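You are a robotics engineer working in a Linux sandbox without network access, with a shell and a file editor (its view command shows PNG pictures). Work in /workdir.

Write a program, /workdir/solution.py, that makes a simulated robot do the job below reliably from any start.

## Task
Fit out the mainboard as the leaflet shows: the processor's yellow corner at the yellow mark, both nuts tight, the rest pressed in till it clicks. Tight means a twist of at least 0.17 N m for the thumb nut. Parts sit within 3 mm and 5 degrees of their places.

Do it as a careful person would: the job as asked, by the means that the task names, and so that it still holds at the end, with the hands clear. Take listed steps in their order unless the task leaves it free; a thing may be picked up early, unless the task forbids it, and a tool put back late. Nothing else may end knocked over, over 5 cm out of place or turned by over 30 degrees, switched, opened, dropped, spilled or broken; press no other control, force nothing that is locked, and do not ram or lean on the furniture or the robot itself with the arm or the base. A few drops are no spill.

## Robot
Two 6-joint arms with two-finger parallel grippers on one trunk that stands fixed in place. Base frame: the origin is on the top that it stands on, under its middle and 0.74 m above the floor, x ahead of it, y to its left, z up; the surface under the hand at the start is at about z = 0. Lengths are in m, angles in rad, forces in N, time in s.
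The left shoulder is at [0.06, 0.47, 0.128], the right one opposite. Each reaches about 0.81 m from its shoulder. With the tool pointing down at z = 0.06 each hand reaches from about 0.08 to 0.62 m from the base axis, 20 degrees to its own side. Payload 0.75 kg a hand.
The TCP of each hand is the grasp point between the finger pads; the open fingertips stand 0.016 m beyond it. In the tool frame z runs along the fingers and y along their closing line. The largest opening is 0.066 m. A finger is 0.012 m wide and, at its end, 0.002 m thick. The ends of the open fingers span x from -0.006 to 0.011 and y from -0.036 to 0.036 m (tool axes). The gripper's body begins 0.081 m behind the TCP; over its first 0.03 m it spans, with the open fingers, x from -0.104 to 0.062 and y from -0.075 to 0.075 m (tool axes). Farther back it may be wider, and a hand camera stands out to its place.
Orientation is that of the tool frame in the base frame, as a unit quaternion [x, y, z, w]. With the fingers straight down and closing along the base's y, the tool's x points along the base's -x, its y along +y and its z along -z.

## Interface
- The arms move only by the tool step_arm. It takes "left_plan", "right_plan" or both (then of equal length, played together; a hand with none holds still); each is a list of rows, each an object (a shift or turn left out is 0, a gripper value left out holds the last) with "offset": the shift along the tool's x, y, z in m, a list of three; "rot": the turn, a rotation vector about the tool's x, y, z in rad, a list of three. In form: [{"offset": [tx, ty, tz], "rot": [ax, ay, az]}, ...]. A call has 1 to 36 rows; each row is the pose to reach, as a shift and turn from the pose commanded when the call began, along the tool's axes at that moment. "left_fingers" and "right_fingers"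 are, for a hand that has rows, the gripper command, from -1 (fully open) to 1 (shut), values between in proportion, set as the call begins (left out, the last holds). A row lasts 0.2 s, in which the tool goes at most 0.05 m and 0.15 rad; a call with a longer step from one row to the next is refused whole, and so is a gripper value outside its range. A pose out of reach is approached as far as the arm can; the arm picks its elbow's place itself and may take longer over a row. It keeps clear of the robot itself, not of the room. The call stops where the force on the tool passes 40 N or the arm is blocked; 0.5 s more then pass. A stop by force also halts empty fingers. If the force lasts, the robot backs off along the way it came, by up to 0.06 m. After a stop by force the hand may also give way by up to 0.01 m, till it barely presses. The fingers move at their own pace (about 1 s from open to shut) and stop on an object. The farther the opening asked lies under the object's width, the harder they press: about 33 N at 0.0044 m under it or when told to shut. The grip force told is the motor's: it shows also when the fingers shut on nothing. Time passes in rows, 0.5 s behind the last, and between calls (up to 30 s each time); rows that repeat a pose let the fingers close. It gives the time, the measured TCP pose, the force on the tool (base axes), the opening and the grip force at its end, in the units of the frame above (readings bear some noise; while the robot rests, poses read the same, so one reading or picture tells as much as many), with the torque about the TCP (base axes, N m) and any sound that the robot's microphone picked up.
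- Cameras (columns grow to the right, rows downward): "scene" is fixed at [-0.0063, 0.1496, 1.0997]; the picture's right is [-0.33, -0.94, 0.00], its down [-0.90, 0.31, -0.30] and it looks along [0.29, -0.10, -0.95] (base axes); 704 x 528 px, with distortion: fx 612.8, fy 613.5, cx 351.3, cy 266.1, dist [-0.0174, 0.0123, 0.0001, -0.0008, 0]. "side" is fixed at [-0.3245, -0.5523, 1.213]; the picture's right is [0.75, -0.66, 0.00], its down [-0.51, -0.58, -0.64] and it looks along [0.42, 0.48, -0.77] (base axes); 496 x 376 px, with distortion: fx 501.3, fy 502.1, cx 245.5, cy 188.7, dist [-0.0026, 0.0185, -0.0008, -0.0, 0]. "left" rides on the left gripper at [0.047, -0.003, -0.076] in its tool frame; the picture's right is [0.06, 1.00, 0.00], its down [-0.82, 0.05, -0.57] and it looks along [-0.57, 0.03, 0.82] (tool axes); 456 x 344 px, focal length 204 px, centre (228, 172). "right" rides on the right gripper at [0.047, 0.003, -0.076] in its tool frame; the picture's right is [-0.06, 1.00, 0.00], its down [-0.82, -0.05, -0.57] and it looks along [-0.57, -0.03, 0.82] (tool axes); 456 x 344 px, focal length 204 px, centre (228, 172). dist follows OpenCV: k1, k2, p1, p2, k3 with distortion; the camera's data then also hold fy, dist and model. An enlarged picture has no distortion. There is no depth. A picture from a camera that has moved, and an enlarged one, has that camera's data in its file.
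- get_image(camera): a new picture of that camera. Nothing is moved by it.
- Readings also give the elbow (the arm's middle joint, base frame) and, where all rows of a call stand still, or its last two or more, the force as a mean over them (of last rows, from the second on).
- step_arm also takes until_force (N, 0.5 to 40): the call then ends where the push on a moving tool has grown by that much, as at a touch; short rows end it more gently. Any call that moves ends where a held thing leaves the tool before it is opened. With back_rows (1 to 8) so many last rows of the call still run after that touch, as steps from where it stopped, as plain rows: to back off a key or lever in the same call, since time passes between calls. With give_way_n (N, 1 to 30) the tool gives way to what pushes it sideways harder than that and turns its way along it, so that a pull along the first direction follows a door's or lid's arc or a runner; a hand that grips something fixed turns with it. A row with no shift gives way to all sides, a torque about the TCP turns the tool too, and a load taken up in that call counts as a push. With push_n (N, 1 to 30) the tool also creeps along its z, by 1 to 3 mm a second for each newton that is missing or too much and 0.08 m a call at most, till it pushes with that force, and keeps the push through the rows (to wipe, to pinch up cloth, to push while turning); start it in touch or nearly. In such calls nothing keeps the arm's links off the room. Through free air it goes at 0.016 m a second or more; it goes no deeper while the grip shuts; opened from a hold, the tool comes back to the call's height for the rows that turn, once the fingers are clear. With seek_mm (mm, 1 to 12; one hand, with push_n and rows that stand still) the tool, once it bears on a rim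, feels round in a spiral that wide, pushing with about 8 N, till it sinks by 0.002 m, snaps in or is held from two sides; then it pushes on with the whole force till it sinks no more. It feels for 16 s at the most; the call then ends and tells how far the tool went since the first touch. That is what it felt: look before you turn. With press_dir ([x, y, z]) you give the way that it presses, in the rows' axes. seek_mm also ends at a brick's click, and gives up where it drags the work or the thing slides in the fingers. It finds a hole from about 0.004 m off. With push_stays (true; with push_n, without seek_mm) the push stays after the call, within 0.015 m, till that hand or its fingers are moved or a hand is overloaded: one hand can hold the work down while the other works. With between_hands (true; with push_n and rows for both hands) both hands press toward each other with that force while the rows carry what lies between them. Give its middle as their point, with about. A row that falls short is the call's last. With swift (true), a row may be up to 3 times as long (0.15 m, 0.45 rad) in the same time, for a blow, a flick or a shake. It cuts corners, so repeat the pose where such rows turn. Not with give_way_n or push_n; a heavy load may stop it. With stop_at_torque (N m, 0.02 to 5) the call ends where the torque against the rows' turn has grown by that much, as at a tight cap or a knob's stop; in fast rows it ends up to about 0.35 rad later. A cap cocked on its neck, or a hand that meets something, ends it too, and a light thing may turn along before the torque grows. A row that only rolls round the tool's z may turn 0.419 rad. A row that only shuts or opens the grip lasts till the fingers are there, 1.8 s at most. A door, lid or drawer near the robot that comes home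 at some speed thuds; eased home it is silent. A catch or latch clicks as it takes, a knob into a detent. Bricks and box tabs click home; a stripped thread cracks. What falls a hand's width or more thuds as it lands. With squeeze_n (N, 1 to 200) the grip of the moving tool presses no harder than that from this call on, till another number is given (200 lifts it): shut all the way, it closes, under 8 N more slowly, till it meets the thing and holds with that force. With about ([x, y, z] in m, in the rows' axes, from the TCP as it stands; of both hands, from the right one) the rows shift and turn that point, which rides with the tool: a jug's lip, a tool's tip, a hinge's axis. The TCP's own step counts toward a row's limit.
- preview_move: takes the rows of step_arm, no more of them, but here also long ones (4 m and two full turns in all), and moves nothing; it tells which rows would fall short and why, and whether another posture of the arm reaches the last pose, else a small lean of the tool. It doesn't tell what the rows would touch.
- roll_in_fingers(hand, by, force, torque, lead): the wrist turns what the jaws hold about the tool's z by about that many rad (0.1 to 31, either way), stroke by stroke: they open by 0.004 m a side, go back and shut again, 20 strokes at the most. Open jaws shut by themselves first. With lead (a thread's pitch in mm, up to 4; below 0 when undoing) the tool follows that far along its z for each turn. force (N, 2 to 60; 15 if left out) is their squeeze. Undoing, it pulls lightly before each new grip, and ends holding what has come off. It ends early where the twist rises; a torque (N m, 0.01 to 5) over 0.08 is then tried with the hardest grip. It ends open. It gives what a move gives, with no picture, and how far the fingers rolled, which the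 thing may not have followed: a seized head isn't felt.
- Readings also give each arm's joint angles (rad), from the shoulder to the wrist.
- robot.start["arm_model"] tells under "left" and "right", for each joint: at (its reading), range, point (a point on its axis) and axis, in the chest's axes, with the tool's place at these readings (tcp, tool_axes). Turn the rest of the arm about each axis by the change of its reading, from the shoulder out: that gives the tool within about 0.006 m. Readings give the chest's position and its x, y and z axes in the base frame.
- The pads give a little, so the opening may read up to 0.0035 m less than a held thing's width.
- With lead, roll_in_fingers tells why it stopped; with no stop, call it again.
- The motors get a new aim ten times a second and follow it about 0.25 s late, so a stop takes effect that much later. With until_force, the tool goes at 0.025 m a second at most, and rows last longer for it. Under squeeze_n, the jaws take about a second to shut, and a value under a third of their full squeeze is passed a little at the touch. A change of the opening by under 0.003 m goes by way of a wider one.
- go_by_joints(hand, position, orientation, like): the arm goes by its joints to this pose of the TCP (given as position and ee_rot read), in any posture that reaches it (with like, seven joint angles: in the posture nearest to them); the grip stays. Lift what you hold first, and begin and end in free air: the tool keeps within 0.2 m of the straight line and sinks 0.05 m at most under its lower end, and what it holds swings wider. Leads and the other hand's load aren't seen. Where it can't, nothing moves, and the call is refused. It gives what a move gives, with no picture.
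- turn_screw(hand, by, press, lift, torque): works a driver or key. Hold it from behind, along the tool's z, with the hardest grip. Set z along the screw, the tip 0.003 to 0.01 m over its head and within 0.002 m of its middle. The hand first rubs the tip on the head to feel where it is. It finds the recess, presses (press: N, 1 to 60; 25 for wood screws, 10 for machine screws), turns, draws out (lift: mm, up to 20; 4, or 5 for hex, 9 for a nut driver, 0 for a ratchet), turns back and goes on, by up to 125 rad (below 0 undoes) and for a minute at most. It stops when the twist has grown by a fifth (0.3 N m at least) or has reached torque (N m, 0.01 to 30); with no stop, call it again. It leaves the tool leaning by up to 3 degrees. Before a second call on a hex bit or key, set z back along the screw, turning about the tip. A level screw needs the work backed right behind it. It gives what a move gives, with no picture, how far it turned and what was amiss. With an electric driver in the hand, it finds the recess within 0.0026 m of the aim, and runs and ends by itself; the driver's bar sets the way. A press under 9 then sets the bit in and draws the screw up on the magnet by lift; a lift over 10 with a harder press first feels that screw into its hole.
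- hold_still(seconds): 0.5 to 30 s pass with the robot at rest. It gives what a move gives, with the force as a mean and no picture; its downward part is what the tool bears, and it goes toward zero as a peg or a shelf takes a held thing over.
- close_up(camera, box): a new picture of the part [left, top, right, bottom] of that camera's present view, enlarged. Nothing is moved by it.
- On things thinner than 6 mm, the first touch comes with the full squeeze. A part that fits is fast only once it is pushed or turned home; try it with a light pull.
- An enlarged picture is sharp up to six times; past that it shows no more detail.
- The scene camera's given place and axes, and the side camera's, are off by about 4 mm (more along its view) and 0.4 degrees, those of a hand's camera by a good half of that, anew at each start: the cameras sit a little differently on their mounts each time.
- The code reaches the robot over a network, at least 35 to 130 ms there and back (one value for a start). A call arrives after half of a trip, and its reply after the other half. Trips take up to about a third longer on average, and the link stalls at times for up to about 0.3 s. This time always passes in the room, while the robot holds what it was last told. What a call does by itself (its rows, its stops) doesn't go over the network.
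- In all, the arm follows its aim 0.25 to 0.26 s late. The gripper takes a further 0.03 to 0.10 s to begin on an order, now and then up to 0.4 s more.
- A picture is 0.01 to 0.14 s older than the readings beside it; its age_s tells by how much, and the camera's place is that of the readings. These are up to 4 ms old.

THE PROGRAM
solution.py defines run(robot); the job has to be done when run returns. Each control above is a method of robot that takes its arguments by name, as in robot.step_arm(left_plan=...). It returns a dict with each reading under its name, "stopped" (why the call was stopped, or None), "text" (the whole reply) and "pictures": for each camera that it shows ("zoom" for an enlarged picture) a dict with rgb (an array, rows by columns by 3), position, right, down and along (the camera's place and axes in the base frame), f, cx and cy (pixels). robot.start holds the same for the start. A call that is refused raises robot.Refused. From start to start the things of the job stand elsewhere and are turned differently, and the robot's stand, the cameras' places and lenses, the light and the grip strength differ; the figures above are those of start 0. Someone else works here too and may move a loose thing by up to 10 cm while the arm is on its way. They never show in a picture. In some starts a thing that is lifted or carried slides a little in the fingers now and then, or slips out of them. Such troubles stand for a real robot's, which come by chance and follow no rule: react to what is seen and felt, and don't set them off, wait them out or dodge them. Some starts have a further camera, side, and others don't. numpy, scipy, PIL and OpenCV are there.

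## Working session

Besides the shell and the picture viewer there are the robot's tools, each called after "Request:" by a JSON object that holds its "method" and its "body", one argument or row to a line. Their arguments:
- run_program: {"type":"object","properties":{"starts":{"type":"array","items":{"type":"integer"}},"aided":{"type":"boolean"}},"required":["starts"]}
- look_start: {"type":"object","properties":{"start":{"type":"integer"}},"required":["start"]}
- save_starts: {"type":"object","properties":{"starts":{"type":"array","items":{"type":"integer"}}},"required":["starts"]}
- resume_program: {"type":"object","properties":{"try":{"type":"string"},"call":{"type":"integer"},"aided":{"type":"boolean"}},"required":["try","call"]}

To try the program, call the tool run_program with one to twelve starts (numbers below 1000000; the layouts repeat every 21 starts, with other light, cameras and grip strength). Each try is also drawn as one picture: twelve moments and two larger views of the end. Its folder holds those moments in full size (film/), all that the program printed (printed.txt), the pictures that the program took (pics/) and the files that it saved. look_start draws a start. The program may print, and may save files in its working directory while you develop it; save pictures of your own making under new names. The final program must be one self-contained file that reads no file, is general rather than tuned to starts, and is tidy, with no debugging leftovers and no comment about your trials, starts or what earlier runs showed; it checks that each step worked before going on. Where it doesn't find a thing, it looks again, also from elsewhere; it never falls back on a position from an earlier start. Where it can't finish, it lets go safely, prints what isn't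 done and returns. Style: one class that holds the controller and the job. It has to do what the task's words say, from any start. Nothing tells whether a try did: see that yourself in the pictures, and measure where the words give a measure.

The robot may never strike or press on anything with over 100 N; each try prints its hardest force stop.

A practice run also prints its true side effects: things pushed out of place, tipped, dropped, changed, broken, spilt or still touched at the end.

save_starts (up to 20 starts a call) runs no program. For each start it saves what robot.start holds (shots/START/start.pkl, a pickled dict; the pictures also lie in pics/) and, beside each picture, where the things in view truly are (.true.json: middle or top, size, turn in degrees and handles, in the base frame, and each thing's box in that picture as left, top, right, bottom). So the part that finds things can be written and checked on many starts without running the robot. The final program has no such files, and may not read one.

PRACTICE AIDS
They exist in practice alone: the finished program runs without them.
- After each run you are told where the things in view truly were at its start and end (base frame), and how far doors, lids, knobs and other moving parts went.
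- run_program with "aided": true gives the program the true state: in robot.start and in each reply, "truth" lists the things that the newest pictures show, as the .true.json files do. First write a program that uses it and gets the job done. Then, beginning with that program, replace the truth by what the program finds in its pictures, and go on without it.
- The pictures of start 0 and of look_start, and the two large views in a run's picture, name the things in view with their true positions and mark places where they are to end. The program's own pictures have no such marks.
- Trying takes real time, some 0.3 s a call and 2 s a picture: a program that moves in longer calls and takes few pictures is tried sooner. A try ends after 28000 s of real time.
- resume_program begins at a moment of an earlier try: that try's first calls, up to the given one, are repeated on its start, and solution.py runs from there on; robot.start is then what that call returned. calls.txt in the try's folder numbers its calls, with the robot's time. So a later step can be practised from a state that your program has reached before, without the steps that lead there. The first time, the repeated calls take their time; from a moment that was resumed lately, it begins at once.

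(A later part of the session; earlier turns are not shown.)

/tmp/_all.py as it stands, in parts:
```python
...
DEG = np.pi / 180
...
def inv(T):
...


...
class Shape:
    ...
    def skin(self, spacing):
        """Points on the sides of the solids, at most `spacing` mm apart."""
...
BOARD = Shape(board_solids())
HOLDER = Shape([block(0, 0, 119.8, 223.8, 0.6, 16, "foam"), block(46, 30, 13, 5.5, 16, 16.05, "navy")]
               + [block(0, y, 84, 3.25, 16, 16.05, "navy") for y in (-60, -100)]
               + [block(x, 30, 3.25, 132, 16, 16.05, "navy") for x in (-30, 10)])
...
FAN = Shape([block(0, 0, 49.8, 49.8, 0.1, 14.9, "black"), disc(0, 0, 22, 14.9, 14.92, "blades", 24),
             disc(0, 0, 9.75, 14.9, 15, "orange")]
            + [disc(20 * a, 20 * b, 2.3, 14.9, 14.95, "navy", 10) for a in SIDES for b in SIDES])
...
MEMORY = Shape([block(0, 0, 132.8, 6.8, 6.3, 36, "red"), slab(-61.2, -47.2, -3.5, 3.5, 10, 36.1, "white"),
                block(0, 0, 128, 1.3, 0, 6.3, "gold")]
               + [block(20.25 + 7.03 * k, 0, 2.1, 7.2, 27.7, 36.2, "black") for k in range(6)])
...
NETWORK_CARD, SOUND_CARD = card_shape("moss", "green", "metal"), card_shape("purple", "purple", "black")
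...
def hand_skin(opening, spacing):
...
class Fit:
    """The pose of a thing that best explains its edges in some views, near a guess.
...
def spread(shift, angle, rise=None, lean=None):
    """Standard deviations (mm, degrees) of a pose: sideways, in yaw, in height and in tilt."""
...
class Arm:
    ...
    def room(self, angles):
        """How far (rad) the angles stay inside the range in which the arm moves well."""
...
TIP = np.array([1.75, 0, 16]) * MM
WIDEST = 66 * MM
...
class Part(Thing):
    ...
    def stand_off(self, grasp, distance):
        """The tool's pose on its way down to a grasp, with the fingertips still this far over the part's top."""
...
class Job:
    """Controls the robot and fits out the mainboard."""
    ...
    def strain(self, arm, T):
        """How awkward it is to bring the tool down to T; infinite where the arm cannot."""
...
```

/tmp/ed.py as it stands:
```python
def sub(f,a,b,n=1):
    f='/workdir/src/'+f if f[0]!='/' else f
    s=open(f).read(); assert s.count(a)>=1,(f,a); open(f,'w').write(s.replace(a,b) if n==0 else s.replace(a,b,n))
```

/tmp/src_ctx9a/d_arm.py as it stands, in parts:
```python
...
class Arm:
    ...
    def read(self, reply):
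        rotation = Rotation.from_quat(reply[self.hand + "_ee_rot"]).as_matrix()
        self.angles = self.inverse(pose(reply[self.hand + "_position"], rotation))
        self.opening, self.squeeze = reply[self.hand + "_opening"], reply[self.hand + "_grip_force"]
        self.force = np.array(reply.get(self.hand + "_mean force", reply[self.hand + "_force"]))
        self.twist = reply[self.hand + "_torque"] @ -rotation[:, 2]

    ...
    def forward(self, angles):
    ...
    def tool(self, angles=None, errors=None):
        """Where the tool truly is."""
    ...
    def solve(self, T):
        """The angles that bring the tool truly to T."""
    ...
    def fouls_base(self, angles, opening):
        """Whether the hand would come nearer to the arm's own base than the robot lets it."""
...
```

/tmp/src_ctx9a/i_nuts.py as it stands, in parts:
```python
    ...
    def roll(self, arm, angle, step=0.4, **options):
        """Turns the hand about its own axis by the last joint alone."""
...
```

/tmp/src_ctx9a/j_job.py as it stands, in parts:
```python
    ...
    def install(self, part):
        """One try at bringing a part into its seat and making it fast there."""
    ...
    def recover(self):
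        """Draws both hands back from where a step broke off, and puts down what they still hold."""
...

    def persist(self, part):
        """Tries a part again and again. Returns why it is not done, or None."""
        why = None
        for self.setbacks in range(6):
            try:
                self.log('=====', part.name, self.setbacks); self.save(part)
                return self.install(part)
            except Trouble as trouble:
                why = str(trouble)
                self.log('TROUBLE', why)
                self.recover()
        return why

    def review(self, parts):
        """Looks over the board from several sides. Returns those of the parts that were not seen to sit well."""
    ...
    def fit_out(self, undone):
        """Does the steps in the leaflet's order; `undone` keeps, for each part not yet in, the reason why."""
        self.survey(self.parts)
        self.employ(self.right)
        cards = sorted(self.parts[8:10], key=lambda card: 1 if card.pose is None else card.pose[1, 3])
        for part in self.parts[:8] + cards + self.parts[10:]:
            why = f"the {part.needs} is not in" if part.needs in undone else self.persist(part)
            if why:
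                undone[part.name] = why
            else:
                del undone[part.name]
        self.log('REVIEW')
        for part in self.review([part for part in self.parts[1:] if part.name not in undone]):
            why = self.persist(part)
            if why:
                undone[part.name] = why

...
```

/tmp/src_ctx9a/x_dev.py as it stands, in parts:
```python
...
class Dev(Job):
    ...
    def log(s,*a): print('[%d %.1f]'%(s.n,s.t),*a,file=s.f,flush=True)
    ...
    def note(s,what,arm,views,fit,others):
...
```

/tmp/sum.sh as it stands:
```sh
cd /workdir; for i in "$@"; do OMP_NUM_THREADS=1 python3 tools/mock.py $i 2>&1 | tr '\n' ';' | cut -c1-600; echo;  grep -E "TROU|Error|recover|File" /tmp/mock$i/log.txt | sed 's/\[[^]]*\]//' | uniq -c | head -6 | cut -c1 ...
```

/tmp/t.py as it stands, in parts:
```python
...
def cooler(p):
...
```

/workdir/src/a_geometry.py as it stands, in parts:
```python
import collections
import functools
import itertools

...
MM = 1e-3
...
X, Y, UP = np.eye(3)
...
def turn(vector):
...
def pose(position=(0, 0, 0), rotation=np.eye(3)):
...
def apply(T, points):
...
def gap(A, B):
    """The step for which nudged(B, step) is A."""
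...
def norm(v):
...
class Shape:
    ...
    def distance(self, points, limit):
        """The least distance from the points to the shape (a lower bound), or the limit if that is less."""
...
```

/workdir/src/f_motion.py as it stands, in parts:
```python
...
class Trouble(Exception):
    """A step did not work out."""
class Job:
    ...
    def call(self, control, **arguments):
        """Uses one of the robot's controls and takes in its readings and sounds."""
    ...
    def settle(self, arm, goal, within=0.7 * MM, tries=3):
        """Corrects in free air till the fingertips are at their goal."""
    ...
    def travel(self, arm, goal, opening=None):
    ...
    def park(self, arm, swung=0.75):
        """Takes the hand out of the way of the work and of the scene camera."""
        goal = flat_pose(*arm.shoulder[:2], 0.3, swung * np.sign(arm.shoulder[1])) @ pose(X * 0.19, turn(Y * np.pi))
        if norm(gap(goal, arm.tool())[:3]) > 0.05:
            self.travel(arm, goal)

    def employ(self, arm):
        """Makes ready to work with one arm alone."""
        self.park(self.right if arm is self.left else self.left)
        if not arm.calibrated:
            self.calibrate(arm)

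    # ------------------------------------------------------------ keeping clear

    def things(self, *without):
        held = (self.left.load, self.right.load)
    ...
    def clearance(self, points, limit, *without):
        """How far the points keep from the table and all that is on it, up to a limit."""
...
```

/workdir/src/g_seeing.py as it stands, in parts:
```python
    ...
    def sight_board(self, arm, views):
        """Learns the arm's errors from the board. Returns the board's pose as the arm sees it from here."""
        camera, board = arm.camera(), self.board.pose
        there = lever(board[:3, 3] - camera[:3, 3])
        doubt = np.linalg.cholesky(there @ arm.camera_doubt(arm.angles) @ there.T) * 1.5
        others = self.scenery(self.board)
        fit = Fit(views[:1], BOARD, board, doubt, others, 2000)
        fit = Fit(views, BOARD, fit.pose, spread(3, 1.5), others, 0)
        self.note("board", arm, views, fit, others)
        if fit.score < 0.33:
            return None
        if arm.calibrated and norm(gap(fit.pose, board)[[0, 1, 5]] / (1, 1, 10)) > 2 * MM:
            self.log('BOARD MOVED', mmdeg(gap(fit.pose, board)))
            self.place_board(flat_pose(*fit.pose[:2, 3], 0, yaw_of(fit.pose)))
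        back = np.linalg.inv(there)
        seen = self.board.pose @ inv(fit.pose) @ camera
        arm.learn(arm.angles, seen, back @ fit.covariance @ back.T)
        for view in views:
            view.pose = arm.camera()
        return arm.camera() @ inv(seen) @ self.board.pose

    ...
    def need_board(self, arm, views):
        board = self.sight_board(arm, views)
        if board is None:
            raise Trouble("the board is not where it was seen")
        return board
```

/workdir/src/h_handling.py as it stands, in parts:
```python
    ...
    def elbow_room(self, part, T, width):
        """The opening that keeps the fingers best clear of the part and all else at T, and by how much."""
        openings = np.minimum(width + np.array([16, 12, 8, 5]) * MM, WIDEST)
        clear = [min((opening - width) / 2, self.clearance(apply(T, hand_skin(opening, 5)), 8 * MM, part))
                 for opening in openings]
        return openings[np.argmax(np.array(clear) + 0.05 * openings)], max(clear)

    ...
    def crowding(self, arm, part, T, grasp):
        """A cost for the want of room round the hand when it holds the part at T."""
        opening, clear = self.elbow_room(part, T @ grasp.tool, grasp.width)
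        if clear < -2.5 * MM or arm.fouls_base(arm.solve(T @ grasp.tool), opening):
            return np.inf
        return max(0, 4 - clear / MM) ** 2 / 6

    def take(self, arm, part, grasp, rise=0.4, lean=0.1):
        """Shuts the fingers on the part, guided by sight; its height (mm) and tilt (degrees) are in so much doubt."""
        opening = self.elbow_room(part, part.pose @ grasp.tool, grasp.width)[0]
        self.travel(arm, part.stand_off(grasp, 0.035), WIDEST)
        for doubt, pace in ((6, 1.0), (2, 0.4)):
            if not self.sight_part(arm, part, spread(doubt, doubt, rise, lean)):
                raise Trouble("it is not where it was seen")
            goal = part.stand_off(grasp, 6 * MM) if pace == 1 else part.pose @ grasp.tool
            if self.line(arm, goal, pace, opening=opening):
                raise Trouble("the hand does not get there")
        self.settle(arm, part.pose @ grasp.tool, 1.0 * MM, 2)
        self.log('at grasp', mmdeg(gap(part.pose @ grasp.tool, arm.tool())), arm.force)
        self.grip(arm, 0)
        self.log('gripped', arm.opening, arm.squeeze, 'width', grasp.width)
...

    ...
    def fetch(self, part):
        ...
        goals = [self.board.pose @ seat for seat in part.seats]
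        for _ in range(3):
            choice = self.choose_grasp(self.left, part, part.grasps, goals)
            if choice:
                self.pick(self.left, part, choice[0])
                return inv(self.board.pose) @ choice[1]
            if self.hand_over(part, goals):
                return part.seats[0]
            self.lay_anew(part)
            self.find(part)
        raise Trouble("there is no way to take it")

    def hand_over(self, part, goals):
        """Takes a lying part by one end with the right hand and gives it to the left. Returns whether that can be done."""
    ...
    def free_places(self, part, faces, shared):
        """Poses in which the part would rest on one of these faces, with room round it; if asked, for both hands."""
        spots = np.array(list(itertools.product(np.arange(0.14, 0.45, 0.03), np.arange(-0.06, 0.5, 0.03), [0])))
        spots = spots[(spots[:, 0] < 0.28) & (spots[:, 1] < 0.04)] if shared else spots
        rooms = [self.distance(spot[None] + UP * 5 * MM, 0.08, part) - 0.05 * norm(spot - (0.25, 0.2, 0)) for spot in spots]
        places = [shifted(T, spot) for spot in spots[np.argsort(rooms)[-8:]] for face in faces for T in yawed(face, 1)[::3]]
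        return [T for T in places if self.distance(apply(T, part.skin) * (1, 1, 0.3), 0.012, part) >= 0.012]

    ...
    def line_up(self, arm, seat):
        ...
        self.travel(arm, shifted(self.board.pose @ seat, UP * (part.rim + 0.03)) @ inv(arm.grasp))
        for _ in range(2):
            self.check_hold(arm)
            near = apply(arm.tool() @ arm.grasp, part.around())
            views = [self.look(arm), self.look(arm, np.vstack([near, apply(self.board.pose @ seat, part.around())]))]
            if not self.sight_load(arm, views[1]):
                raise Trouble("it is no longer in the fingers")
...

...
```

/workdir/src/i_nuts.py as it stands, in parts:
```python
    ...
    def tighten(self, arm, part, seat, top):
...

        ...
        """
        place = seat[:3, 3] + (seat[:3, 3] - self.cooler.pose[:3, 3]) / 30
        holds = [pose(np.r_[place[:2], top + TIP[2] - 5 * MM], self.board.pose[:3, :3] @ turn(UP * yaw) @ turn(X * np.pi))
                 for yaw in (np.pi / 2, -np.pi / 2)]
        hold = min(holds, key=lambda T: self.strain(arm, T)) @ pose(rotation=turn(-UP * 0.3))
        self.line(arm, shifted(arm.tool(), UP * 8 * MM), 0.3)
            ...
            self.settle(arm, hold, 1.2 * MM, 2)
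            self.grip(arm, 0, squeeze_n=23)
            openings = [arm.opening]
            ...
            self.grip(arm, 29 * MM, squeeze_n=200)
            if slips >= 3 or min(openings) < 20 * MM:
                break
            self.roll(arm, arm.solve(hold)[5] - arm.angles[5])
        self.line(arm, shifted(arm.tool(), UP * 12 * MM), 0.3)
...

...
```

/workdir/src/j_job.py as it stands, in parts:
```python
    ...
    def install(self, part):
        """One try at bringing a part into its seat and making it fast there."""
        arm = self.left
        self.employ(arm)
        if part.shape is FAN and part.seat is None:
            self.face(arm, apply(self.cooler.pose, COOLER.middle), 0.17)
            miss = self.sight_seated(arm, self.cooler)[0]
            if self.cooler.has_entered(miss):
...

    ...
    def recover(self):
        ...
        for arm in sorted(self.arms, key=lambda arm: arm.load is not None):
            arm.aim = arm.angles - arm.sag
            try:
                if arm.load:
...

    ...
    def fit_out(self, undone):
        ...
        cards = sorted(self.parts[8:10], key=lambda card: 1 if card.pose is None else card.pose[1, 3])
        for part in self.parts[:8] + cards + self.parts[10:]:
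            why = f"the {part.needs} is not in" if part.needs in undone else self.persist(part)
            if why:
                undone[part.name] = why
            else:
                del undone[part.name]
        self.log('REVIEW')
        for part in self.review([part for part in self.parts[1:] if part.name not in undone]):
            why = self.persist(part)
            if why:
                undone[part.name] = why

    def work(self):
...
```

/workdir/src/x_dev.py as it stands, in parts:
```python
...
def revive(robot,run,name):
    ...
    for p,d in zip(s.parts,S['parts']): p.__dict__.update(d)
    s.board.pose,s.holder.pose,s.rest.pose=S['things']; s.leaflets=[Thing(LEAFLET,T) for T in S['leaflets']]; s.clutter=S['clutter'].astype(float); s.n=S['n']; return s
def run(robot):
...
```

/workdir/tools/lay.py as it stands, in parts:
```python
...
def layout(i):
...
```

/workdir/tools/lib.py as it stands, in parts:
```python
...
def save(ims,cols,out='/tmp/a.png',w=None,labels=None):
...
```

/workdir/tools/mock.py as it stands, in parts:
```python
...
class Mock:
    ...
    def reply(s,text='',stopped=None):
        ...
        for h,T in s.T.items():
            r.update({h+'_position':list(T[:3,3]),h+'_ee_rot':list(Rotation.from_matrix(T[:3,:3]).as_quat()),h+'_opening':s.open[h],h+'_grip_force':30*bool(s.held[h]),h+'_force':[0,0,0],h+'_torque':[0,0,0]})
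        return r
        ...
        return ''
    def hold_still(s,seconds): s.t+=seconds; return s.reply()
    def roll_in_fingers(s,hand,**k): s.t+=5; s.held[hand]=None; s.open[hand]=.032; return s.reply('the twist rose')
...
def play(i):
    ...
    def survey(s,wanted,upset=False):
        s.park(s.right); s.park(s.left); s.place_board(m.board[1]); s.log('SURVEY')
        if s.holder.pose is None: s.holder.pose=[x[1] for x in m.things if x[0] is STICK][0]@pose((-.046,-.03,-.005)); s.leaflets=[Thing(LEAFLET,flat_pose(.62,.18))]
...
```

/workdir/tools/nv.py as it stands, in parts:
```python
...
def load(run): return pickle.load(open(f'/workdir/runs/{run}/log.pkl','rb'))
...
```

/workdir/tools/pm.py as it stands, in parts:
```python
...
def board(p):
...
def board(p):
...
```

View /tmp/a.png

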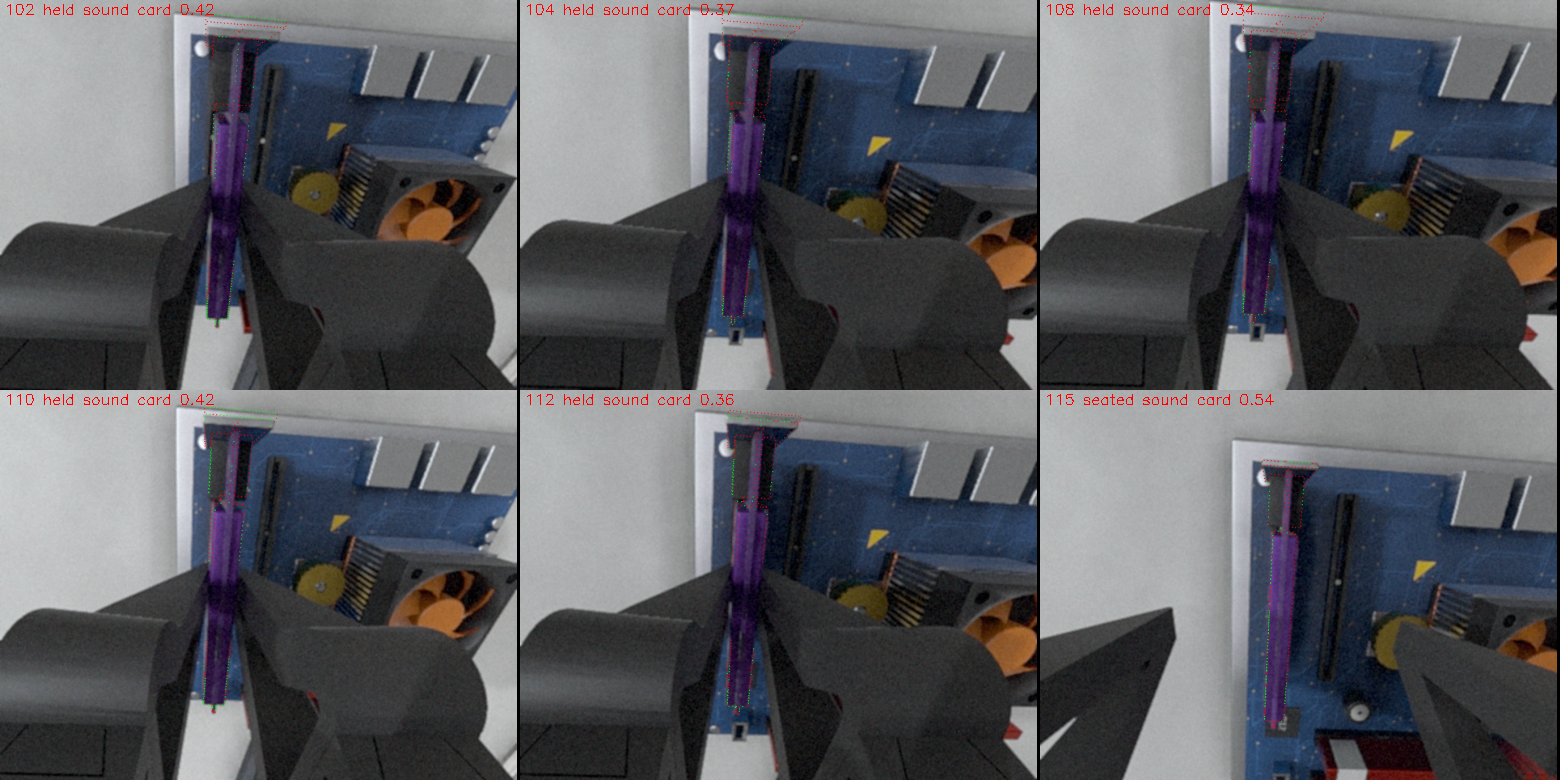

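```bash
cd /workdir; python3 - <<'EOF'
exec(open('/tmp/ed.py').read())
# bookkeeping
sub('j_job.py','''            arm.aim = arm.angles - arm.sag
''','')
sub('f_motion.py','''        if norm(gap(goal, arm.tool())[:3]) > 0.05:
            self.travel(arm, goal)
''','''        if norm(gap(goal, arm.tool())[:3]) > 0.05:
            self.travel(arm, goal)
            self.anchor(arm)

    def anchor(self, arm):
        """Commands the pose that is on record outright; all other commands count from the one before."""
        T = arm.forward(arm.aim)
        with contextlib.suppress(Trouble):
            if self.call("go_by_joints", hand=arm.hand, position=list(T[:3, 3]), like=arm.joints,
                         orientation=list(Rotation.from_matrix(T[:3, :3]).as_quat()))["stopped"]:
                arm.aim = arm.angles
''')
sub('a_geometry.py','import collections\n','import collections\nimport contextlib\n')
sub('d_arm.py','''        self.opening, self.squeeze =''','''        self.joints = list(reply[self.hand + "_joint angles"])
        self.opening, self.squeeze =''')
# opening
sub('h_handling.py','''self.clearance(apply(T, hand_skin(opening, 5)), 8 * MM, part))''','''self.distance(apply(T, hand_skin(opening, 5)), 8 * MM, part))''')
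sub('h_handling.py','''        if clear < -2.5 * MM or arm.fouls_base(arm.solve(T @ grasp.tool), opening):
            return np.inf
        return max(0, 4 - clear / MM) ** 2 / 6''','''        lowest = apply(T @ grasp.tool, hand_skin(opening, 5))[:, 2].min()
        if min(clear, lowest) < -2.5 * MM or arm.fouls_base(arm.solve(T @ grasp.tool), opening):
            return np.inf
        return max(0, 4 - clear / MM) ** 2 / 5 + max(0, 3 - lowest / MM) ** 2 / 6''')
sub('h_handling.py','''        self.settle(arm, part.pose @ grasp.tool, 1.0 * MM, 2)
''','''        if arm.tool()[2, 3] - goal[2, 3] > 6 * MM and arm.force[2] > 10:
            raise Trouble("something is in the fingers' way")
        self.settle(arm, goal, 1.0 * MM, 2)
''')
# board
sub('g_seeing.py','''        fit = Fit(views[:1], BOARD, board, doubt, others, 2000)
        fit = Fit(views, BOARD, fit.pose, spread(3, 1.5), others, 0)
        self.note("board", arm, views, fit, others)
        if fit.score < 0.33:
            return None
''','''        fit = Fit(views, BOARD, board, doubt, others, 0)
        if fit.score < 0.62 or not arm.calibrated:
            wide = Fit(views[:1], BOARD, board, spread(10, 5, 0.5, 0.2) if arm.calibrated else doubt, others, 3000)
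            wide = Fit(views, BOARD, wide.pose, spread(3, 1.5), others, 0)
            fit = wide if wide.score > fit.score + 0.1 or not arm.calibrated else fit
        self.note("board", arm, views, fit, others)
        if fit.score < (0.23 if arm.calibrated else 0.33):
            return None
''')
sub('g_seeing.py','''            raise Trouble("the board is not where it was seen")''','''            self.overview = None
            raise Trouble("the board is not where it was seen")''')
sub('j_job.py','''        arm = self.left
        self.employ(arm)
        if part.shape is FAN''','''        arm = self.left
        if self.overview is None:
            self.survey([])
        self.employ(arm)
        if part.shape is FAN''')
# shared places
sub('h_handling.py','''np.arange(0.14, 0.45, 0.03), np.arange(-0.06, 0.5, 0.03), [0])))
        spots = spots[(spots[:, 0] < 0.28) & (spots[:, 1] < 0.04)] if shared else spots
''','''np.arange(0.11, 0.45, 0.02), np.arange(-0.1, 0.5, 0.02), [0])))
        for arm in self.arms[:1 + shared]:
            spots = spots[abs(norm(spots - arm.shoulder * (1, 1, 0)) - 0.38) < 0.185]
''')
sub('h_handling.py','np.argsort(rooms)[-8:]','np.argsort(rooms)[-12:]')
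# nuts
sub('i_nuts.py','''        place = seat[:3, 3] + (seat[:3, 3] - self.cooler.pose[:3, 3]) / 30
        holds = [pose(np.r_[place[:2], top + TIP[2] - 5 * MM], self.board.pose[:3, :3] @ turn(UP * yaw) @ turn(X * np.pi))
                 for yaw in (np.pi / 2, -np.pi / 2)]
''','''        place = seat[:3, 3] + (seat[:3, 3] - self.cooler.pose[:3, 3]) / 50
        holds = [pose(np.r_[place[:2], top - 5 * MM], self.board.pose[:3, :3] @ turn(UP * yaw) @ turn(X * np.pi)) @ pose(-TIP)
                 for yaw in (np.pi / 2, -np.pi / 2)]
''')
sub('i_nuts.py','squeeze_n=23','squeeze_n=27')
sub('i_nuts.py','''            for _ in range(2):
                self.roll(arm, 0.3, 0.16)
                openings.append(arm.opening)
            slips += min(openings) > 20 * MM and np.ptp(openings) > 0.5 * MM
''','''            for _ in range(3):
                self.roll(arm, 0.2, 0.21)
                openings.append(arm.opening)
            slips = slips + 1 if np.ptp(openings) > 0.5 * MM else 0
''')
sub('i_nuts.py','''            if slips >= 3 or min(openings) < 20 * MM:
                break
''','''            if min(openings) < 19 * MM:
                slips = 0
                break
            if slips >= 3:
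                break
''')
sub('j_job.py','''        for part in self.parts[:8] + cards + self.parts[10:]:
            why = f"the {part.needs} is not in" if part.needs in undone else self.persist(part)
            if why:
                undone[part.name] = why
            else:
                del undone[part.name]
        self.log('REVIEW')
        for part in self.review([part for part in self.parts[1:] if part.name not in undone]):
            why = self.persist(part)
            if why:
                undone[part.name] = why
''','''        for _ in range(3):
            for part in self.parts[:8] + cards + self.parts[10:]:
                if part.name in undone:
                    undone[part.name] = f"the {part.needs} is not in" if part.needs in undone else self.persist(part)
                    if not undone[part.name]:
                        del undone[part.name]
            self.log('REVIEW')
            for part in self.review([part for part in self.parts[2:] if part.name not in undone]):
                undone[part.name] = "it does not look seated"
            if not undone:
                break
''')
sub('/workdir/tools/mock.py',"h+'_torque':[0,0,0]})","h+'_torque':[0,0,0],h+'_joint angles':[0]*7})")
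sub('/workdir/tools/mock.py',"    def hold_still(s,seconds)","    def go_by_joints(s,hand,position,orientation,like): s.cmd[hand]=pose(position,Rotation.from_quat(orientation).as_matrix()); return s.reply()\n    def hold_still(s,seconds)")
sub('/workdir/tools/mock.py',"s.log('SURVEY')","s.log('SURVEY'); s.overview=1")
sub('x_dev.py',"s.n=S['n']; return s","s.n=S['n']; s.overview=1; return s")
EOF
python3 tools/build.py src/x_dev.py /tmp/xr.py; (bash /tmp/sum.sh 8 0 9 10 15 19 7 4 12 16 > /tmp/s1 &  bash /tmp/sum.sh 14 1 2 3 5 6 11 13 17 18 > /tmp/s2; wait); cat /tmp/s1 /tmp/s2 | grep -v '^$' | sed 's/The mainboard is fitted out.;//' | tr '\n' ' '
```

```text
1869 lines
mock 8 sim 684 s, cpu 12 s;       1  TROUBLE it does not go in mock 0 sim 598 s, cpu 12 s; mock 9 sim 613 s, cpu 13 s; Not done: the network card (neither hand can take it).;mock 10 sim 606 s, cpu 27 s;      18  TROUBLE neither hand can take it mock 15 sim 737 s, cpu 14 s;       1  TROUBLE it does not go in mock 19 sim 667 s, cpu 12 s;       1  TROUBLE it does not go in mock 7 sim 609 s, cpu 13 s; mock 4 sim 661 s, cpu 14 s;       1  TROUBLE it does not go in Not done: the boot stick (it does not look seated).;mock 12 sim 758 s, cpu 14 s;       1  TROUBLE it does not go in mock 16 sim 554 s, cpu 15 s; mock 14 sim 629 s, cpu 12 s; mock 1 sim 588 s, cpu 12 s; mock 2 sim 586 s, cpu 11 s; mock 3 sim 609 s, cpu 12 s; mock 5 sim 612 s, cpu 11 s; mock 6 sim 587 s, cpu 10 s; mock 11 sim 696 s, cpu 12 s;       1  TROUBLE it does not go in mock 13 sim 688 s, cpu 12 s;       1  TROUBLE it does not go in mock 17 sim 571 s, cpu 10 s; mock 18 sim 580 s, cpu 11 s; 
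```

```bash
cd /workdir; python3 - <<'EOF'
exec(open('/tmp/ed.py').read())
sub('j_job.py','''            for part in self.parts[:8] + cards + self.parts[10:]:
                if part.name in undone:
                    undone[part.name] = f"the {part.needs} is not in" if part.needs in undone else self.persist(part)
                    if not undone[part.name]:
                        del undone[part.name]
            self.log('REVIEW')
            for part in self.review([part for part in self.parts[2:] if part.name not in undone]):
                undone[part.name] = "it does not look seated"
''','''            for part in self.parts[:8] + cards + self.parts[10:]:
                if part.name in undone:
                    self.persist(part, undone)
            self.log('REVIEW')
            for part in self.review([part for part in self.parts[2:] if part.name not in undone]):
                self.persist(part, undone)
''')
sub('j_job.py','''    def persist(self, part):
        """Tries a part again and again. Returns why it is not done, or None."""
        why = None
        for self.setbacks in range(6):
            try:
                self.log('=====', part.name, self.setbacks); self.save(part)
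                return self.install(part)
            except Trouble as trouble:
                why = str(trouble)
                self.log('TROUBLE', why)
                self.recover()
        return why
''','''    def persist(self, part, undone):
        """Tries a part again and again; `undone` keeps, for each part not yet in, the reason why."""
        undone[part.name] = f"the {part.needs} is not in"
        for self.setbacks in range(0 if part.needs in undone else 5):
            try:
                self.log('=====', part.name, self.setbacks); self.save(part)
                self.install(part)
                del undone[part.name]
                return
            except Trouble as trouble:
                undone[part.name] = str(trouble)
                self.log('TROUBLE', trouble)
                self.recover()
''')
sub('j_job.py','''"""Does the steps in the leaflet's order; `undone` keeps, for each part not yet in, the reason why."""''','''"""Does the steps in the leaflet's order, checks the result, and comes back to what is left."""''')
EOF
cat > /tmp/cards.py <<'EOF'
import sys; sys.path.insert(0,'/workdir/tools'); from lay import layout
exec(open('/workdir/tools/lib.py').read())
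SH={'network card':NETWORK_CARD,'sound card':SOUND_CARD,'mainboard test rig':BOARD,'card holder':HOLDER,'memory module':MEMORY}
def tpose(t):
    R=turn(UP*(t['yaw']+90*('memory' in t['name']))*DEG)@turn([t['tilt']*DEG,0,0]); return pose(np.array(t['centre'])-R@[0,0,t['size'][2]/2],R)
for i in range(20):
    L=layout(i); st=[tpose(t) for t in L if t['name']=='boot stick'][0]; H=st@pose((-.046,-.03,-.005)); B=[tpose(t) for t in L if 'rig' in t['name']][0]
    out=[]
    for t in L:
        if t['name'] in('network card','sound card'):
            P=apply(tpose(t),SH[t['name']].skin(3)); out.append('%s (%d,%d,%d) yaw %d tilt %d  holder %.0f rig %.0f'%(t['name'][:3],*np.array(t['centre'])*1e3,t['yaw'],t['tilt'],HOLDER.distance(apply(inv(H),P),.05)*1e3,BOARD.distance(apply(inv(B),P),.05)*1e3))
    print(i,' | '.join(out))
EOF
python3 /tmp/cards.py; ls shots/10/ shots/10/pics 2>/dev/null | head
```

```text
0 net (110,-67,6) yaw -9 tilt 90  holder 50 rig 50 | sou (336,50,10) yaw -10 tilt 79  holder 11 rig 0
1 net (142,24,6) yaw -178 tilt 90  holder 50 rig 45 | sou (168,132,6) yaw -122 tilt 90  holder 50 rig 17
2 net (188,104,6) yaw 86 tilt 90  holder 50 rig 50 | sou (167,-33,6) yaw 89 tilt 90  holder 50 rig 50
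3 net (167,196,6) yaw 171 tilt 90  holder 50 rig 12 | sou (152,30,6) yaw 33 tilt 90  holder 50 rig 41
4 net (296,0,38) yaw -96 tilt 0  holder -7 rig 39 | sou (393,-106,6) yaw -180 tilt 90  holder 3 rig 50
5 net (188,-90,6) yaw 28 tilt 90  holder 5 rig 50 | sou (149,-28,6) yaw 20 tilt 90  holder 34 rig 50
6 net (175,-74,6) yaw 110 tilt 90  holder 18 rig 50 | sou (373,135,6) yaw 79 tilt 90  holder 50 rig 50
7 net (222,-90,6) yaw -120 tilt 90  holder 2 rig 50 | sou (461,95,11) yaw -80 tilt 89  holder 33 rig -3
8 net (164,18,6) yaw -41 tilt 90  holder 12 rig 50 | sou (479,-49,12) yaw 98 tilt 105  holder 2 rig 48
9 net (125,45,15) yaw -55 tilt 102  holder -0 rig 2 | sou (147,-62,16) yaw 3 tilt 90  holder -5 rig 50
10 net (486,-117,14) yaw -144 tilt 66  holder 1 rig 50 | sou (161,-38,6) yaw -35 tilt 90  holder 23 rig 50
11 net (166,-24,6) yaw -10 tilt 90  holder 37 rig 50 | sou (243,-123,6) yaw -46 tilt 90  holder 3 rig 50
12 net (197,183,6) yaw -90 tilt 90  holder 50 rig 19 | sou (249,-47,38) yaw -88 tilt 0  holder -7 rig 41
13 net (156,-60,6) yaw -55 tilt 90  holder 27 rig 50 | sou (238,-140,6) yaw 13 tilt 90  holder 13 rig 50
14 net (479,171,6) yaw 108 tilt 90  holder 50 rig 50 | sou (160,-82,6) yaw 65 tilt 90  holder 50 rig 50
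15 net (422,159,6) yaw 2 tilt 90  holder 50 rig 30 | sou (183,-1,15) yaw -95 tilt 111  holder 0 rig 16
16 net (284,-64,38) yaw -96 tilt 0  holder -7 rig 50 | sou (188,-43,6) yaw -130 tilt 90  holder 0 rig 50
17 net (168,8,6) yaw 47 tilt 90  holder 50 rig 50 | sou (276,-9,38) yaw -93 tilt 0  holder -7 rig 50
18 net (141,-6,6) yaw 24 tilt 90  holder 50 rig 50 | sou (233,-151,6) yaw -6 tilt 90  holder 2 rig 50
19 net (123,208,6) yaw -74 tilt 90  holder 50 rig 50 | sou (238,-135,15) yaw 4 tilt 104  holder -0 rig 50
shots/10/:
pics
start.pkl

shots/10/pics:
000_left.json
000_left.png
000_left.true.json
000_right.json
000_right.png
```

```bash
cd /workdir; python3 - <<'EOF'
exec(open('/tmp/ed.py').read())
sub('h_handling.py','''        self.travel(arm, part.stand_off(grasp, 0.035), WIDEST)
''','''        self.log('TAKE', arm.hand, part.name, 'tip', apply(grasp.tool, TIP) * 1e3, 'z', grasp.tool[:3, 2], 'cost %.1f open %.0f clear %.1f low %.1f' % (grasp.cost, opening / MM, self.elbow_room(part, part.pose @ grasp.tool, grasp.width)[1] / MM, apply(part.pose @ grasp.tool, hand_skin(opening, 5))[:, 2].min() / MM))
        self.travel(arm, part.stand_off(grasp, 0.035), WIDEST)
''')
EOF
python3 tools/build.py src/x_dev.py /tmp/xr.py; (bash /tmp/sum.sh 8 0 9 10 15 19 7 4 12 16 > /tmp/s1 &  bash /tmp/sum.sh 14 1 2 3 5 6 11 13 17 18 > /tmp/s2; wait); for i in $(seq 0 19); do grep TAKE /tmp/mock$i/log.txt | sed "s/^[^T]*TAKE/$i/; s/  */ /g" | awk '{c=$(NF-2); l=$NF; if (c<4 || l<0.3) print}'; done
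```

```text
1869 lines
0 left network card tip [ 0. 0. 27.] z [ 0.1 0. -0.99] cost 1.5 open 16 clear 3.8 low 132.0
0 left sound card tip [ 0. -5. 25.] z [ 0. -1. 0.] cost 7.2 open 55 clear -0.4 low -1.0
0 left sound card tip [ 0. 0. 27.] z [ 0. 0. -1.] cost 2.0 open 16 clear 3.1 low 132.4
1 left network card tip [ 0. 0. 27.] z [ 0. 0. -1.] cost 2.0 open 16 clear 3.1 low 132.4
1 left sound card tip [ 0. 0. 27.] z [ 0. 0. -1.] cost 1.4 open 16 clear 3.1 low 132.4
2 left sound card tip [ 0. 0. 27.] z [-0.1 0. -0.99] cost 2.2 open 16 clear 3.8 low 132.0
2 left network card tip [ 0. 0. 27.] z [-0.1 0. -0.99] cost 2.2 open 16 clear 3.8 low 132.0
3 left sound card tip [ 0. 0. 27.] z [ 0. 0. -1.] cost 2.0 open 16 clear 3.1 low 132.4
3 left network card tip [ 0. 0. 27.] z [-0.1 0. -0.99] cost 2.2 open 16 clear 3.8 low 132.0
4 right sound card tip [-32. -5. 25.] z [ 0. -1. 0.] cost 4.7 open 55 clear 0.8 low 1.0
4 left sound card tip [ 0. 0. 27.] z [ 0. 0. -1.] cost 2.0 open 16 clear 3.1 low 132.4
5 left beeper tip [0. 0. 4.] z [ 0. 0. -1.] cost 0.8 open 22 clear 3.6 low 4.5
5 left network card tip [ 0. 0. 27.] z [ 0. 0. -1.] cost 2.0 open 16 clear 3.1 low 132.4
5 left sound card tip [ 0. 0. 27.] z [ 0. 0. -1.] cost 2.0 open 16 clear 3.1 low 132.4
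6 left network card tip [ 0. 0. 27.] z [-0.1 0. -0.99] cost 1.6 open 16 clear 3.8 low 132.0
6 right sound card tip [-32. -5. 25.] z [ 0.41 -0.91 0. ] cost 6.8 open 66 clear 8.0 low -0.9
7 left network card tip [ 0. 0. 27.] z [ 0.1 0. -0.99] cost 1.5 open 16 clear 3.7 low 132.0
7 left sound card tip [ 0. -5. 25.] z [ 0. -1. 0.] cost 1.3 open 55 clear 2.2 low 5.4
7 left sound card tip [ 0. 0. 27.] z [ 0. 0. -1.] cost 2.0 open 16 clear 3.1 low 132.4
8 right sound card tip [-32. -5. 25.] z [ 0.41 -0.91 0. ] cost 8.1 open 55 clear 2.5 low -1.4
8 left network card tip [ 0. 0. 27.] z [ 0. 0. -1.] cost 2.0 open 16 clear 3.1 low 132.4
9 left sound card tip [ 0. 0. 27.] z [ 0. 0. -1.] cost 2.0 open 16 clear 3.1 low 132.4
9 left network card tip [ 0. 0. 27.] z [ 0. 0. -1.] cost 2.0 open 16 clear 3.1 low 132.4
10 left second nut tip [ 0. 0. 10.5] z [ 0.1 -0.18 -0.98] cost 2.8 open 29 clear 1.6 low 9.5
10 left sound card tip [ 0. 0. 27.] z [ 0. 0. -1.] cost 2.0 open 16 clear 3.1 low 132.4
11 left sound card tip [ 0. 0. 27.] z [-0.1 0. -0.99] cost 1.6 open 16 clear 3.8 low 134.1
11 left network card tip [ 0. 0. 27.] z [ 0.1 0. -0.99] cost 1.5 open 16 clear 3.7 low 132.0
12 right network card tip [32. -5. 25.] z [-0.5 -0.87 0. ] cost 7.1 open 66 clear 7.8 low -1.4
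13 left sound card tip [ 0. 0. 27.] z [ 0. 0. -1.] cost 2.0 open 16 clear 3.1 low 132.4
13 left network card tip [ 0. 0. 27.] z [ 0. 0. -1.] cost 2.0 open 16 clear 3.1 low 132.4
14 left sound card tip [ 0. 0. 27.] z [-0.1 0. -0.99] cost 2.2 open 16 clear 3.8 low 132.0
14 left network card tip [ 0. 0. 27.] z [-0.1 0. -0.99] cost 2.1 open 16 clear 3.8 low 133.8
15 right sound card tip [-32. -5. 25.] z [ 0. -1. 0.] cost 4.8 open 66 clear 6.7 low -1.0
15 left sound card tip [ 0. 0. 27.] z [-0.1 0. -0.99] cost 1.6 open 16 clear 3.8 low 132.0
15 left network card tip [ 0. 0. 27.] z [-0.1 0. -0.99] cost 1.6 open 16 clear 3.8 low 132.0
16 left sound card tip [ 0. 0. 27.] z [ 0.1 0. -0.99] cost 1.5 open 16 clear 3.8 low 132.0
17 left first nut tip [ 0. 0. 10.5] z [ 0. 0. -1.] cost 0.3 open 40 clear 3.6 low 10.5
17 left network card tip [ 0. 0. 27.] z [-0.1 0. -0.99] cost 1.6 open 16 clear 3.8 low 132.0
18 left sound card tip [ 0. 0. 27.] z [ 0. 0. -1.] cost 2.0 open 16 clear 3.1 low 132.4
18 left network card tip [ 0. 0. 27.] z [ 0. 0. -1.] cost 2.0 open 16 clear 3.1 low 132.4
19 left sound card tip [ 0. 0. 27.] z [ 0. 0. -1.] cost 2.0 open 16 clear 3.1 low 132.4
19 right network card tip [32. -5. 25.] z [-0.5 -0.87 0. ] cost 7.3 open 66 clear 8.0 low -1.4
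```

```bash
cd /workdir; python3 - <<'EOF'
import cv2,json,numpy as np
ims=[]
for i,name in ((10,'network card'),(9,'network card'),(8,'sound card'),(15,'sound card'),(19,'sound card'),(7,'sound card'),(16,'sound card'),(18,'sound card')):
    T=json.load(open(f'shots/{i}/pics/000_scene.true.json')); T=T if isinstance(T,list) else T.get('things',T)
    im=cv2.imread(f'shots/{i}/pics/000_scene.png'); b=[t for t in T if t['name']==name]
    if not b: ims.append(np.zeros((330,390,3),np.uint8)); continue
    l,t,r,bt=b[0]['box']; cx,cy=int((l+r)/2),int((t+bt)/2); im=cv2.copyMakeBorder(im,80,80,80,80,0)
    c=cv2.resize(im[cy+80-55:cy+80+55,cx+80-65:cx+80+65],(390,330),interpolation=cv2.INTER_CUBIC); cv2.putText(c,str(i),(4,18),0,.7,(0,0,255),2); ims.append(c)
cv2.imwrite('/tmp/b.png',np.vstack([np.hstack(ims[:4]),np.hstack(ims[4:])]))
EOF
```

```text
(no output)
```

View /tmp/b.png

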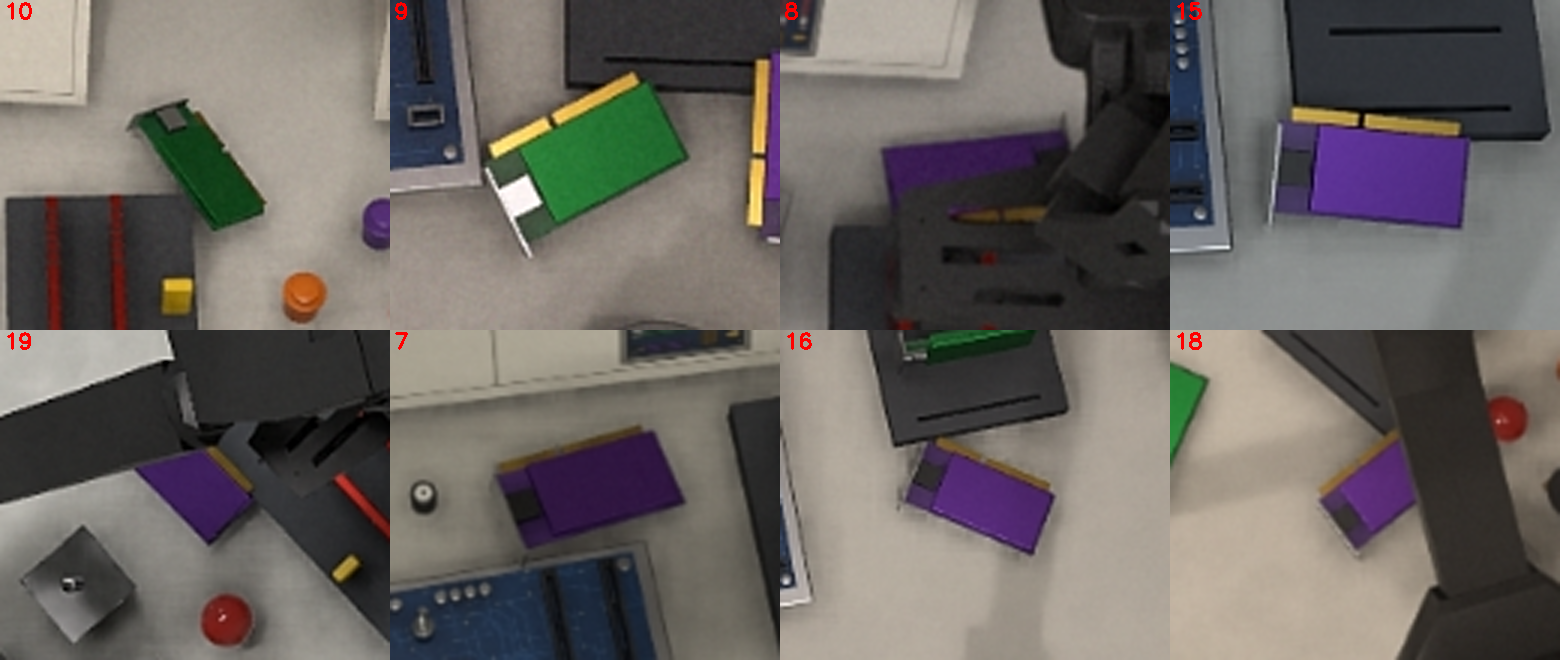

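```bash
cd /workdir; cat > /tmp/xc.py <<'EOF'
_la=Job.lay_anew
def lay_anew(self,part):
    try: return _la(self,part)
    except Trouble:
        arm=self.right
        for g in part.spare:
            T=part.pose@g.tool; st=self.strain(arm,T)
            if st<np.inf:
                o,c=self.elbow_room(part,T,g.width)
                self.log('G',apply(g.tool,TIP)*1e3,g.tool[:3,2],'strain %.1f standoff %.2f clear %.1f low %.1f'%(st,arm.room(arm.solve(part.stand_off(g,.035))),c*1e3,apply(T,hand_skin(o,5))[:,2].min()*1e3))
        raise
Job.lay_anew=lay_anew
EOF
python3 tools/build.py src/x_dev.py /tmp/xc.py; bash /tmp/sum.sh 10 >/dev/null; grep "] G" /tmp/mock10/log.txt | cut -d']' -f2- | sort -u | sed 's/  */ /g' | awk '{print $NF, $0}' | sort -rn | head -24
```

```text
1865 lines
-2.7  G [32. -1.6 25. ] [ 0. -1. 0.] strain 2.1 standoff 0.09 clear 8.0 low -2.7
-2.7  G [32. -1.6 25. ] [ 0. -1. 0.] strain 0.7 standoff 0.51 clear 8.0 low -2.7
-2.7  G [16. -1.6 25. ] [ 0. -1. 0.] strain 0.7 standoff 0.45 clear 8.0 low -2.7
-2.7  G [-16. -1.6 25. ] [ 0. -1. 0.] strain 0.9 standoff 0.19 clear 8.0 low -2.7
-2.7  G [ 0. -1.6 25. ] [ 0. -1. 0.] strain 0.7 standoff 0.37 clear 8.0 low -2.7
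-3.2  G [32. -1.6 25. ] [-0.1 -0.99 0. ] strain 1.9 standoff 0.13 clear 8.0 low -3.2
-3.2  G [32. -1.6 25. ] [-0.1 -0.99 0. ] strain 0.7 standoff 0.60 clear 8.0 low -3.2
-3.2  G [32. -1.6 25. ] [ 0.1 -0.99 0. ] strain 0.7 standoff 0.42 clear 7.8 low -3.2
-3.2  G [16. -1.6 25. ] [-0.1 -0.99 0. ] strain 2.0 standoff 0.11 clear 7.8 low -3.2
-3.2  G [16. -1.6 25. ] [-0.1 -0.99 0. ] strain 0.7 standoff 0.54 clear 7.8 low -3.2
-3.2  G [16. -1.6 25. ] [ 0.1 -0.99 0. ] strain 0.7 standoff 0.31 clear 7.8 low -3.2
-3.2  G [-32. -1.6 25. ] [-0.1 -0.99 0. ] strain 0.8 standoff 0.28 clear 8.0 low -3.2
-3.2  G [-16. -1.6 25. ] [-0.1 -0.99 0. ] strain 0.7 standoff 0.40 clear 8.0 low -3.2
-3.2  G [ 0. -1.6 25. ] [-0.1 -0.99 0. ] strain 2.3 standoff 0.08 clear 8.0 low -3.2
-3.2  G [ 0. -1.6 25. ] [-0.1 -0.99 0. ] strain 0.7 standoff 0.48 clear 8.0 low -3.2
-3.2  G [ 0. -1.6 25. ] [ 0.1 -0.99 0. ] strain 1.1 standoff 0.10 clear 8.0 low -3.2
-3.6  G [32. -1.6 25. ] [-0.21 -0.98 0. ] strain 1.8 standoff 0.18 clear 7.8 low -3.6
-3.6  G [32. -1.6 25. ] [-0.21 -0.98 0. ] strain 0.8 standoff 0.67 clear 7.8 low -3.6
-3.6  G [32. -1.6 25. ] [ 0.21 -0.98 0. ] strain 0.8 standoff 0.25 clear 7.3 low -3.6
-3.6  G [16. -1.6 25. ] [-0.21 -0.98 0. ] strain 1.8 standoff 0.16 clear 7.3 low -3.6
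-3.6  G [16. -1.6 25. ] [-0.21 -0.98 0. ] strain 0.8 standoff 0.61 clear 7.3 low -3.6
-3.6  G [-32. -1.6 25. ] [-0.21 -0.98 0. ] strain 0.8 standoff 0.43 clear 8.0 low -3.6
-3.6  G [-16. -1.6 25. ] [-0.21 -0.98 0. ] strain 2.1 standoff 0.10 clear 8.0 low -3.6
-3.6  G [-16. -1.6 25. ] [-0.21 -0.98 0. ] strain 0.8 standoff 0.50 clear 8.0 low -3.6
```

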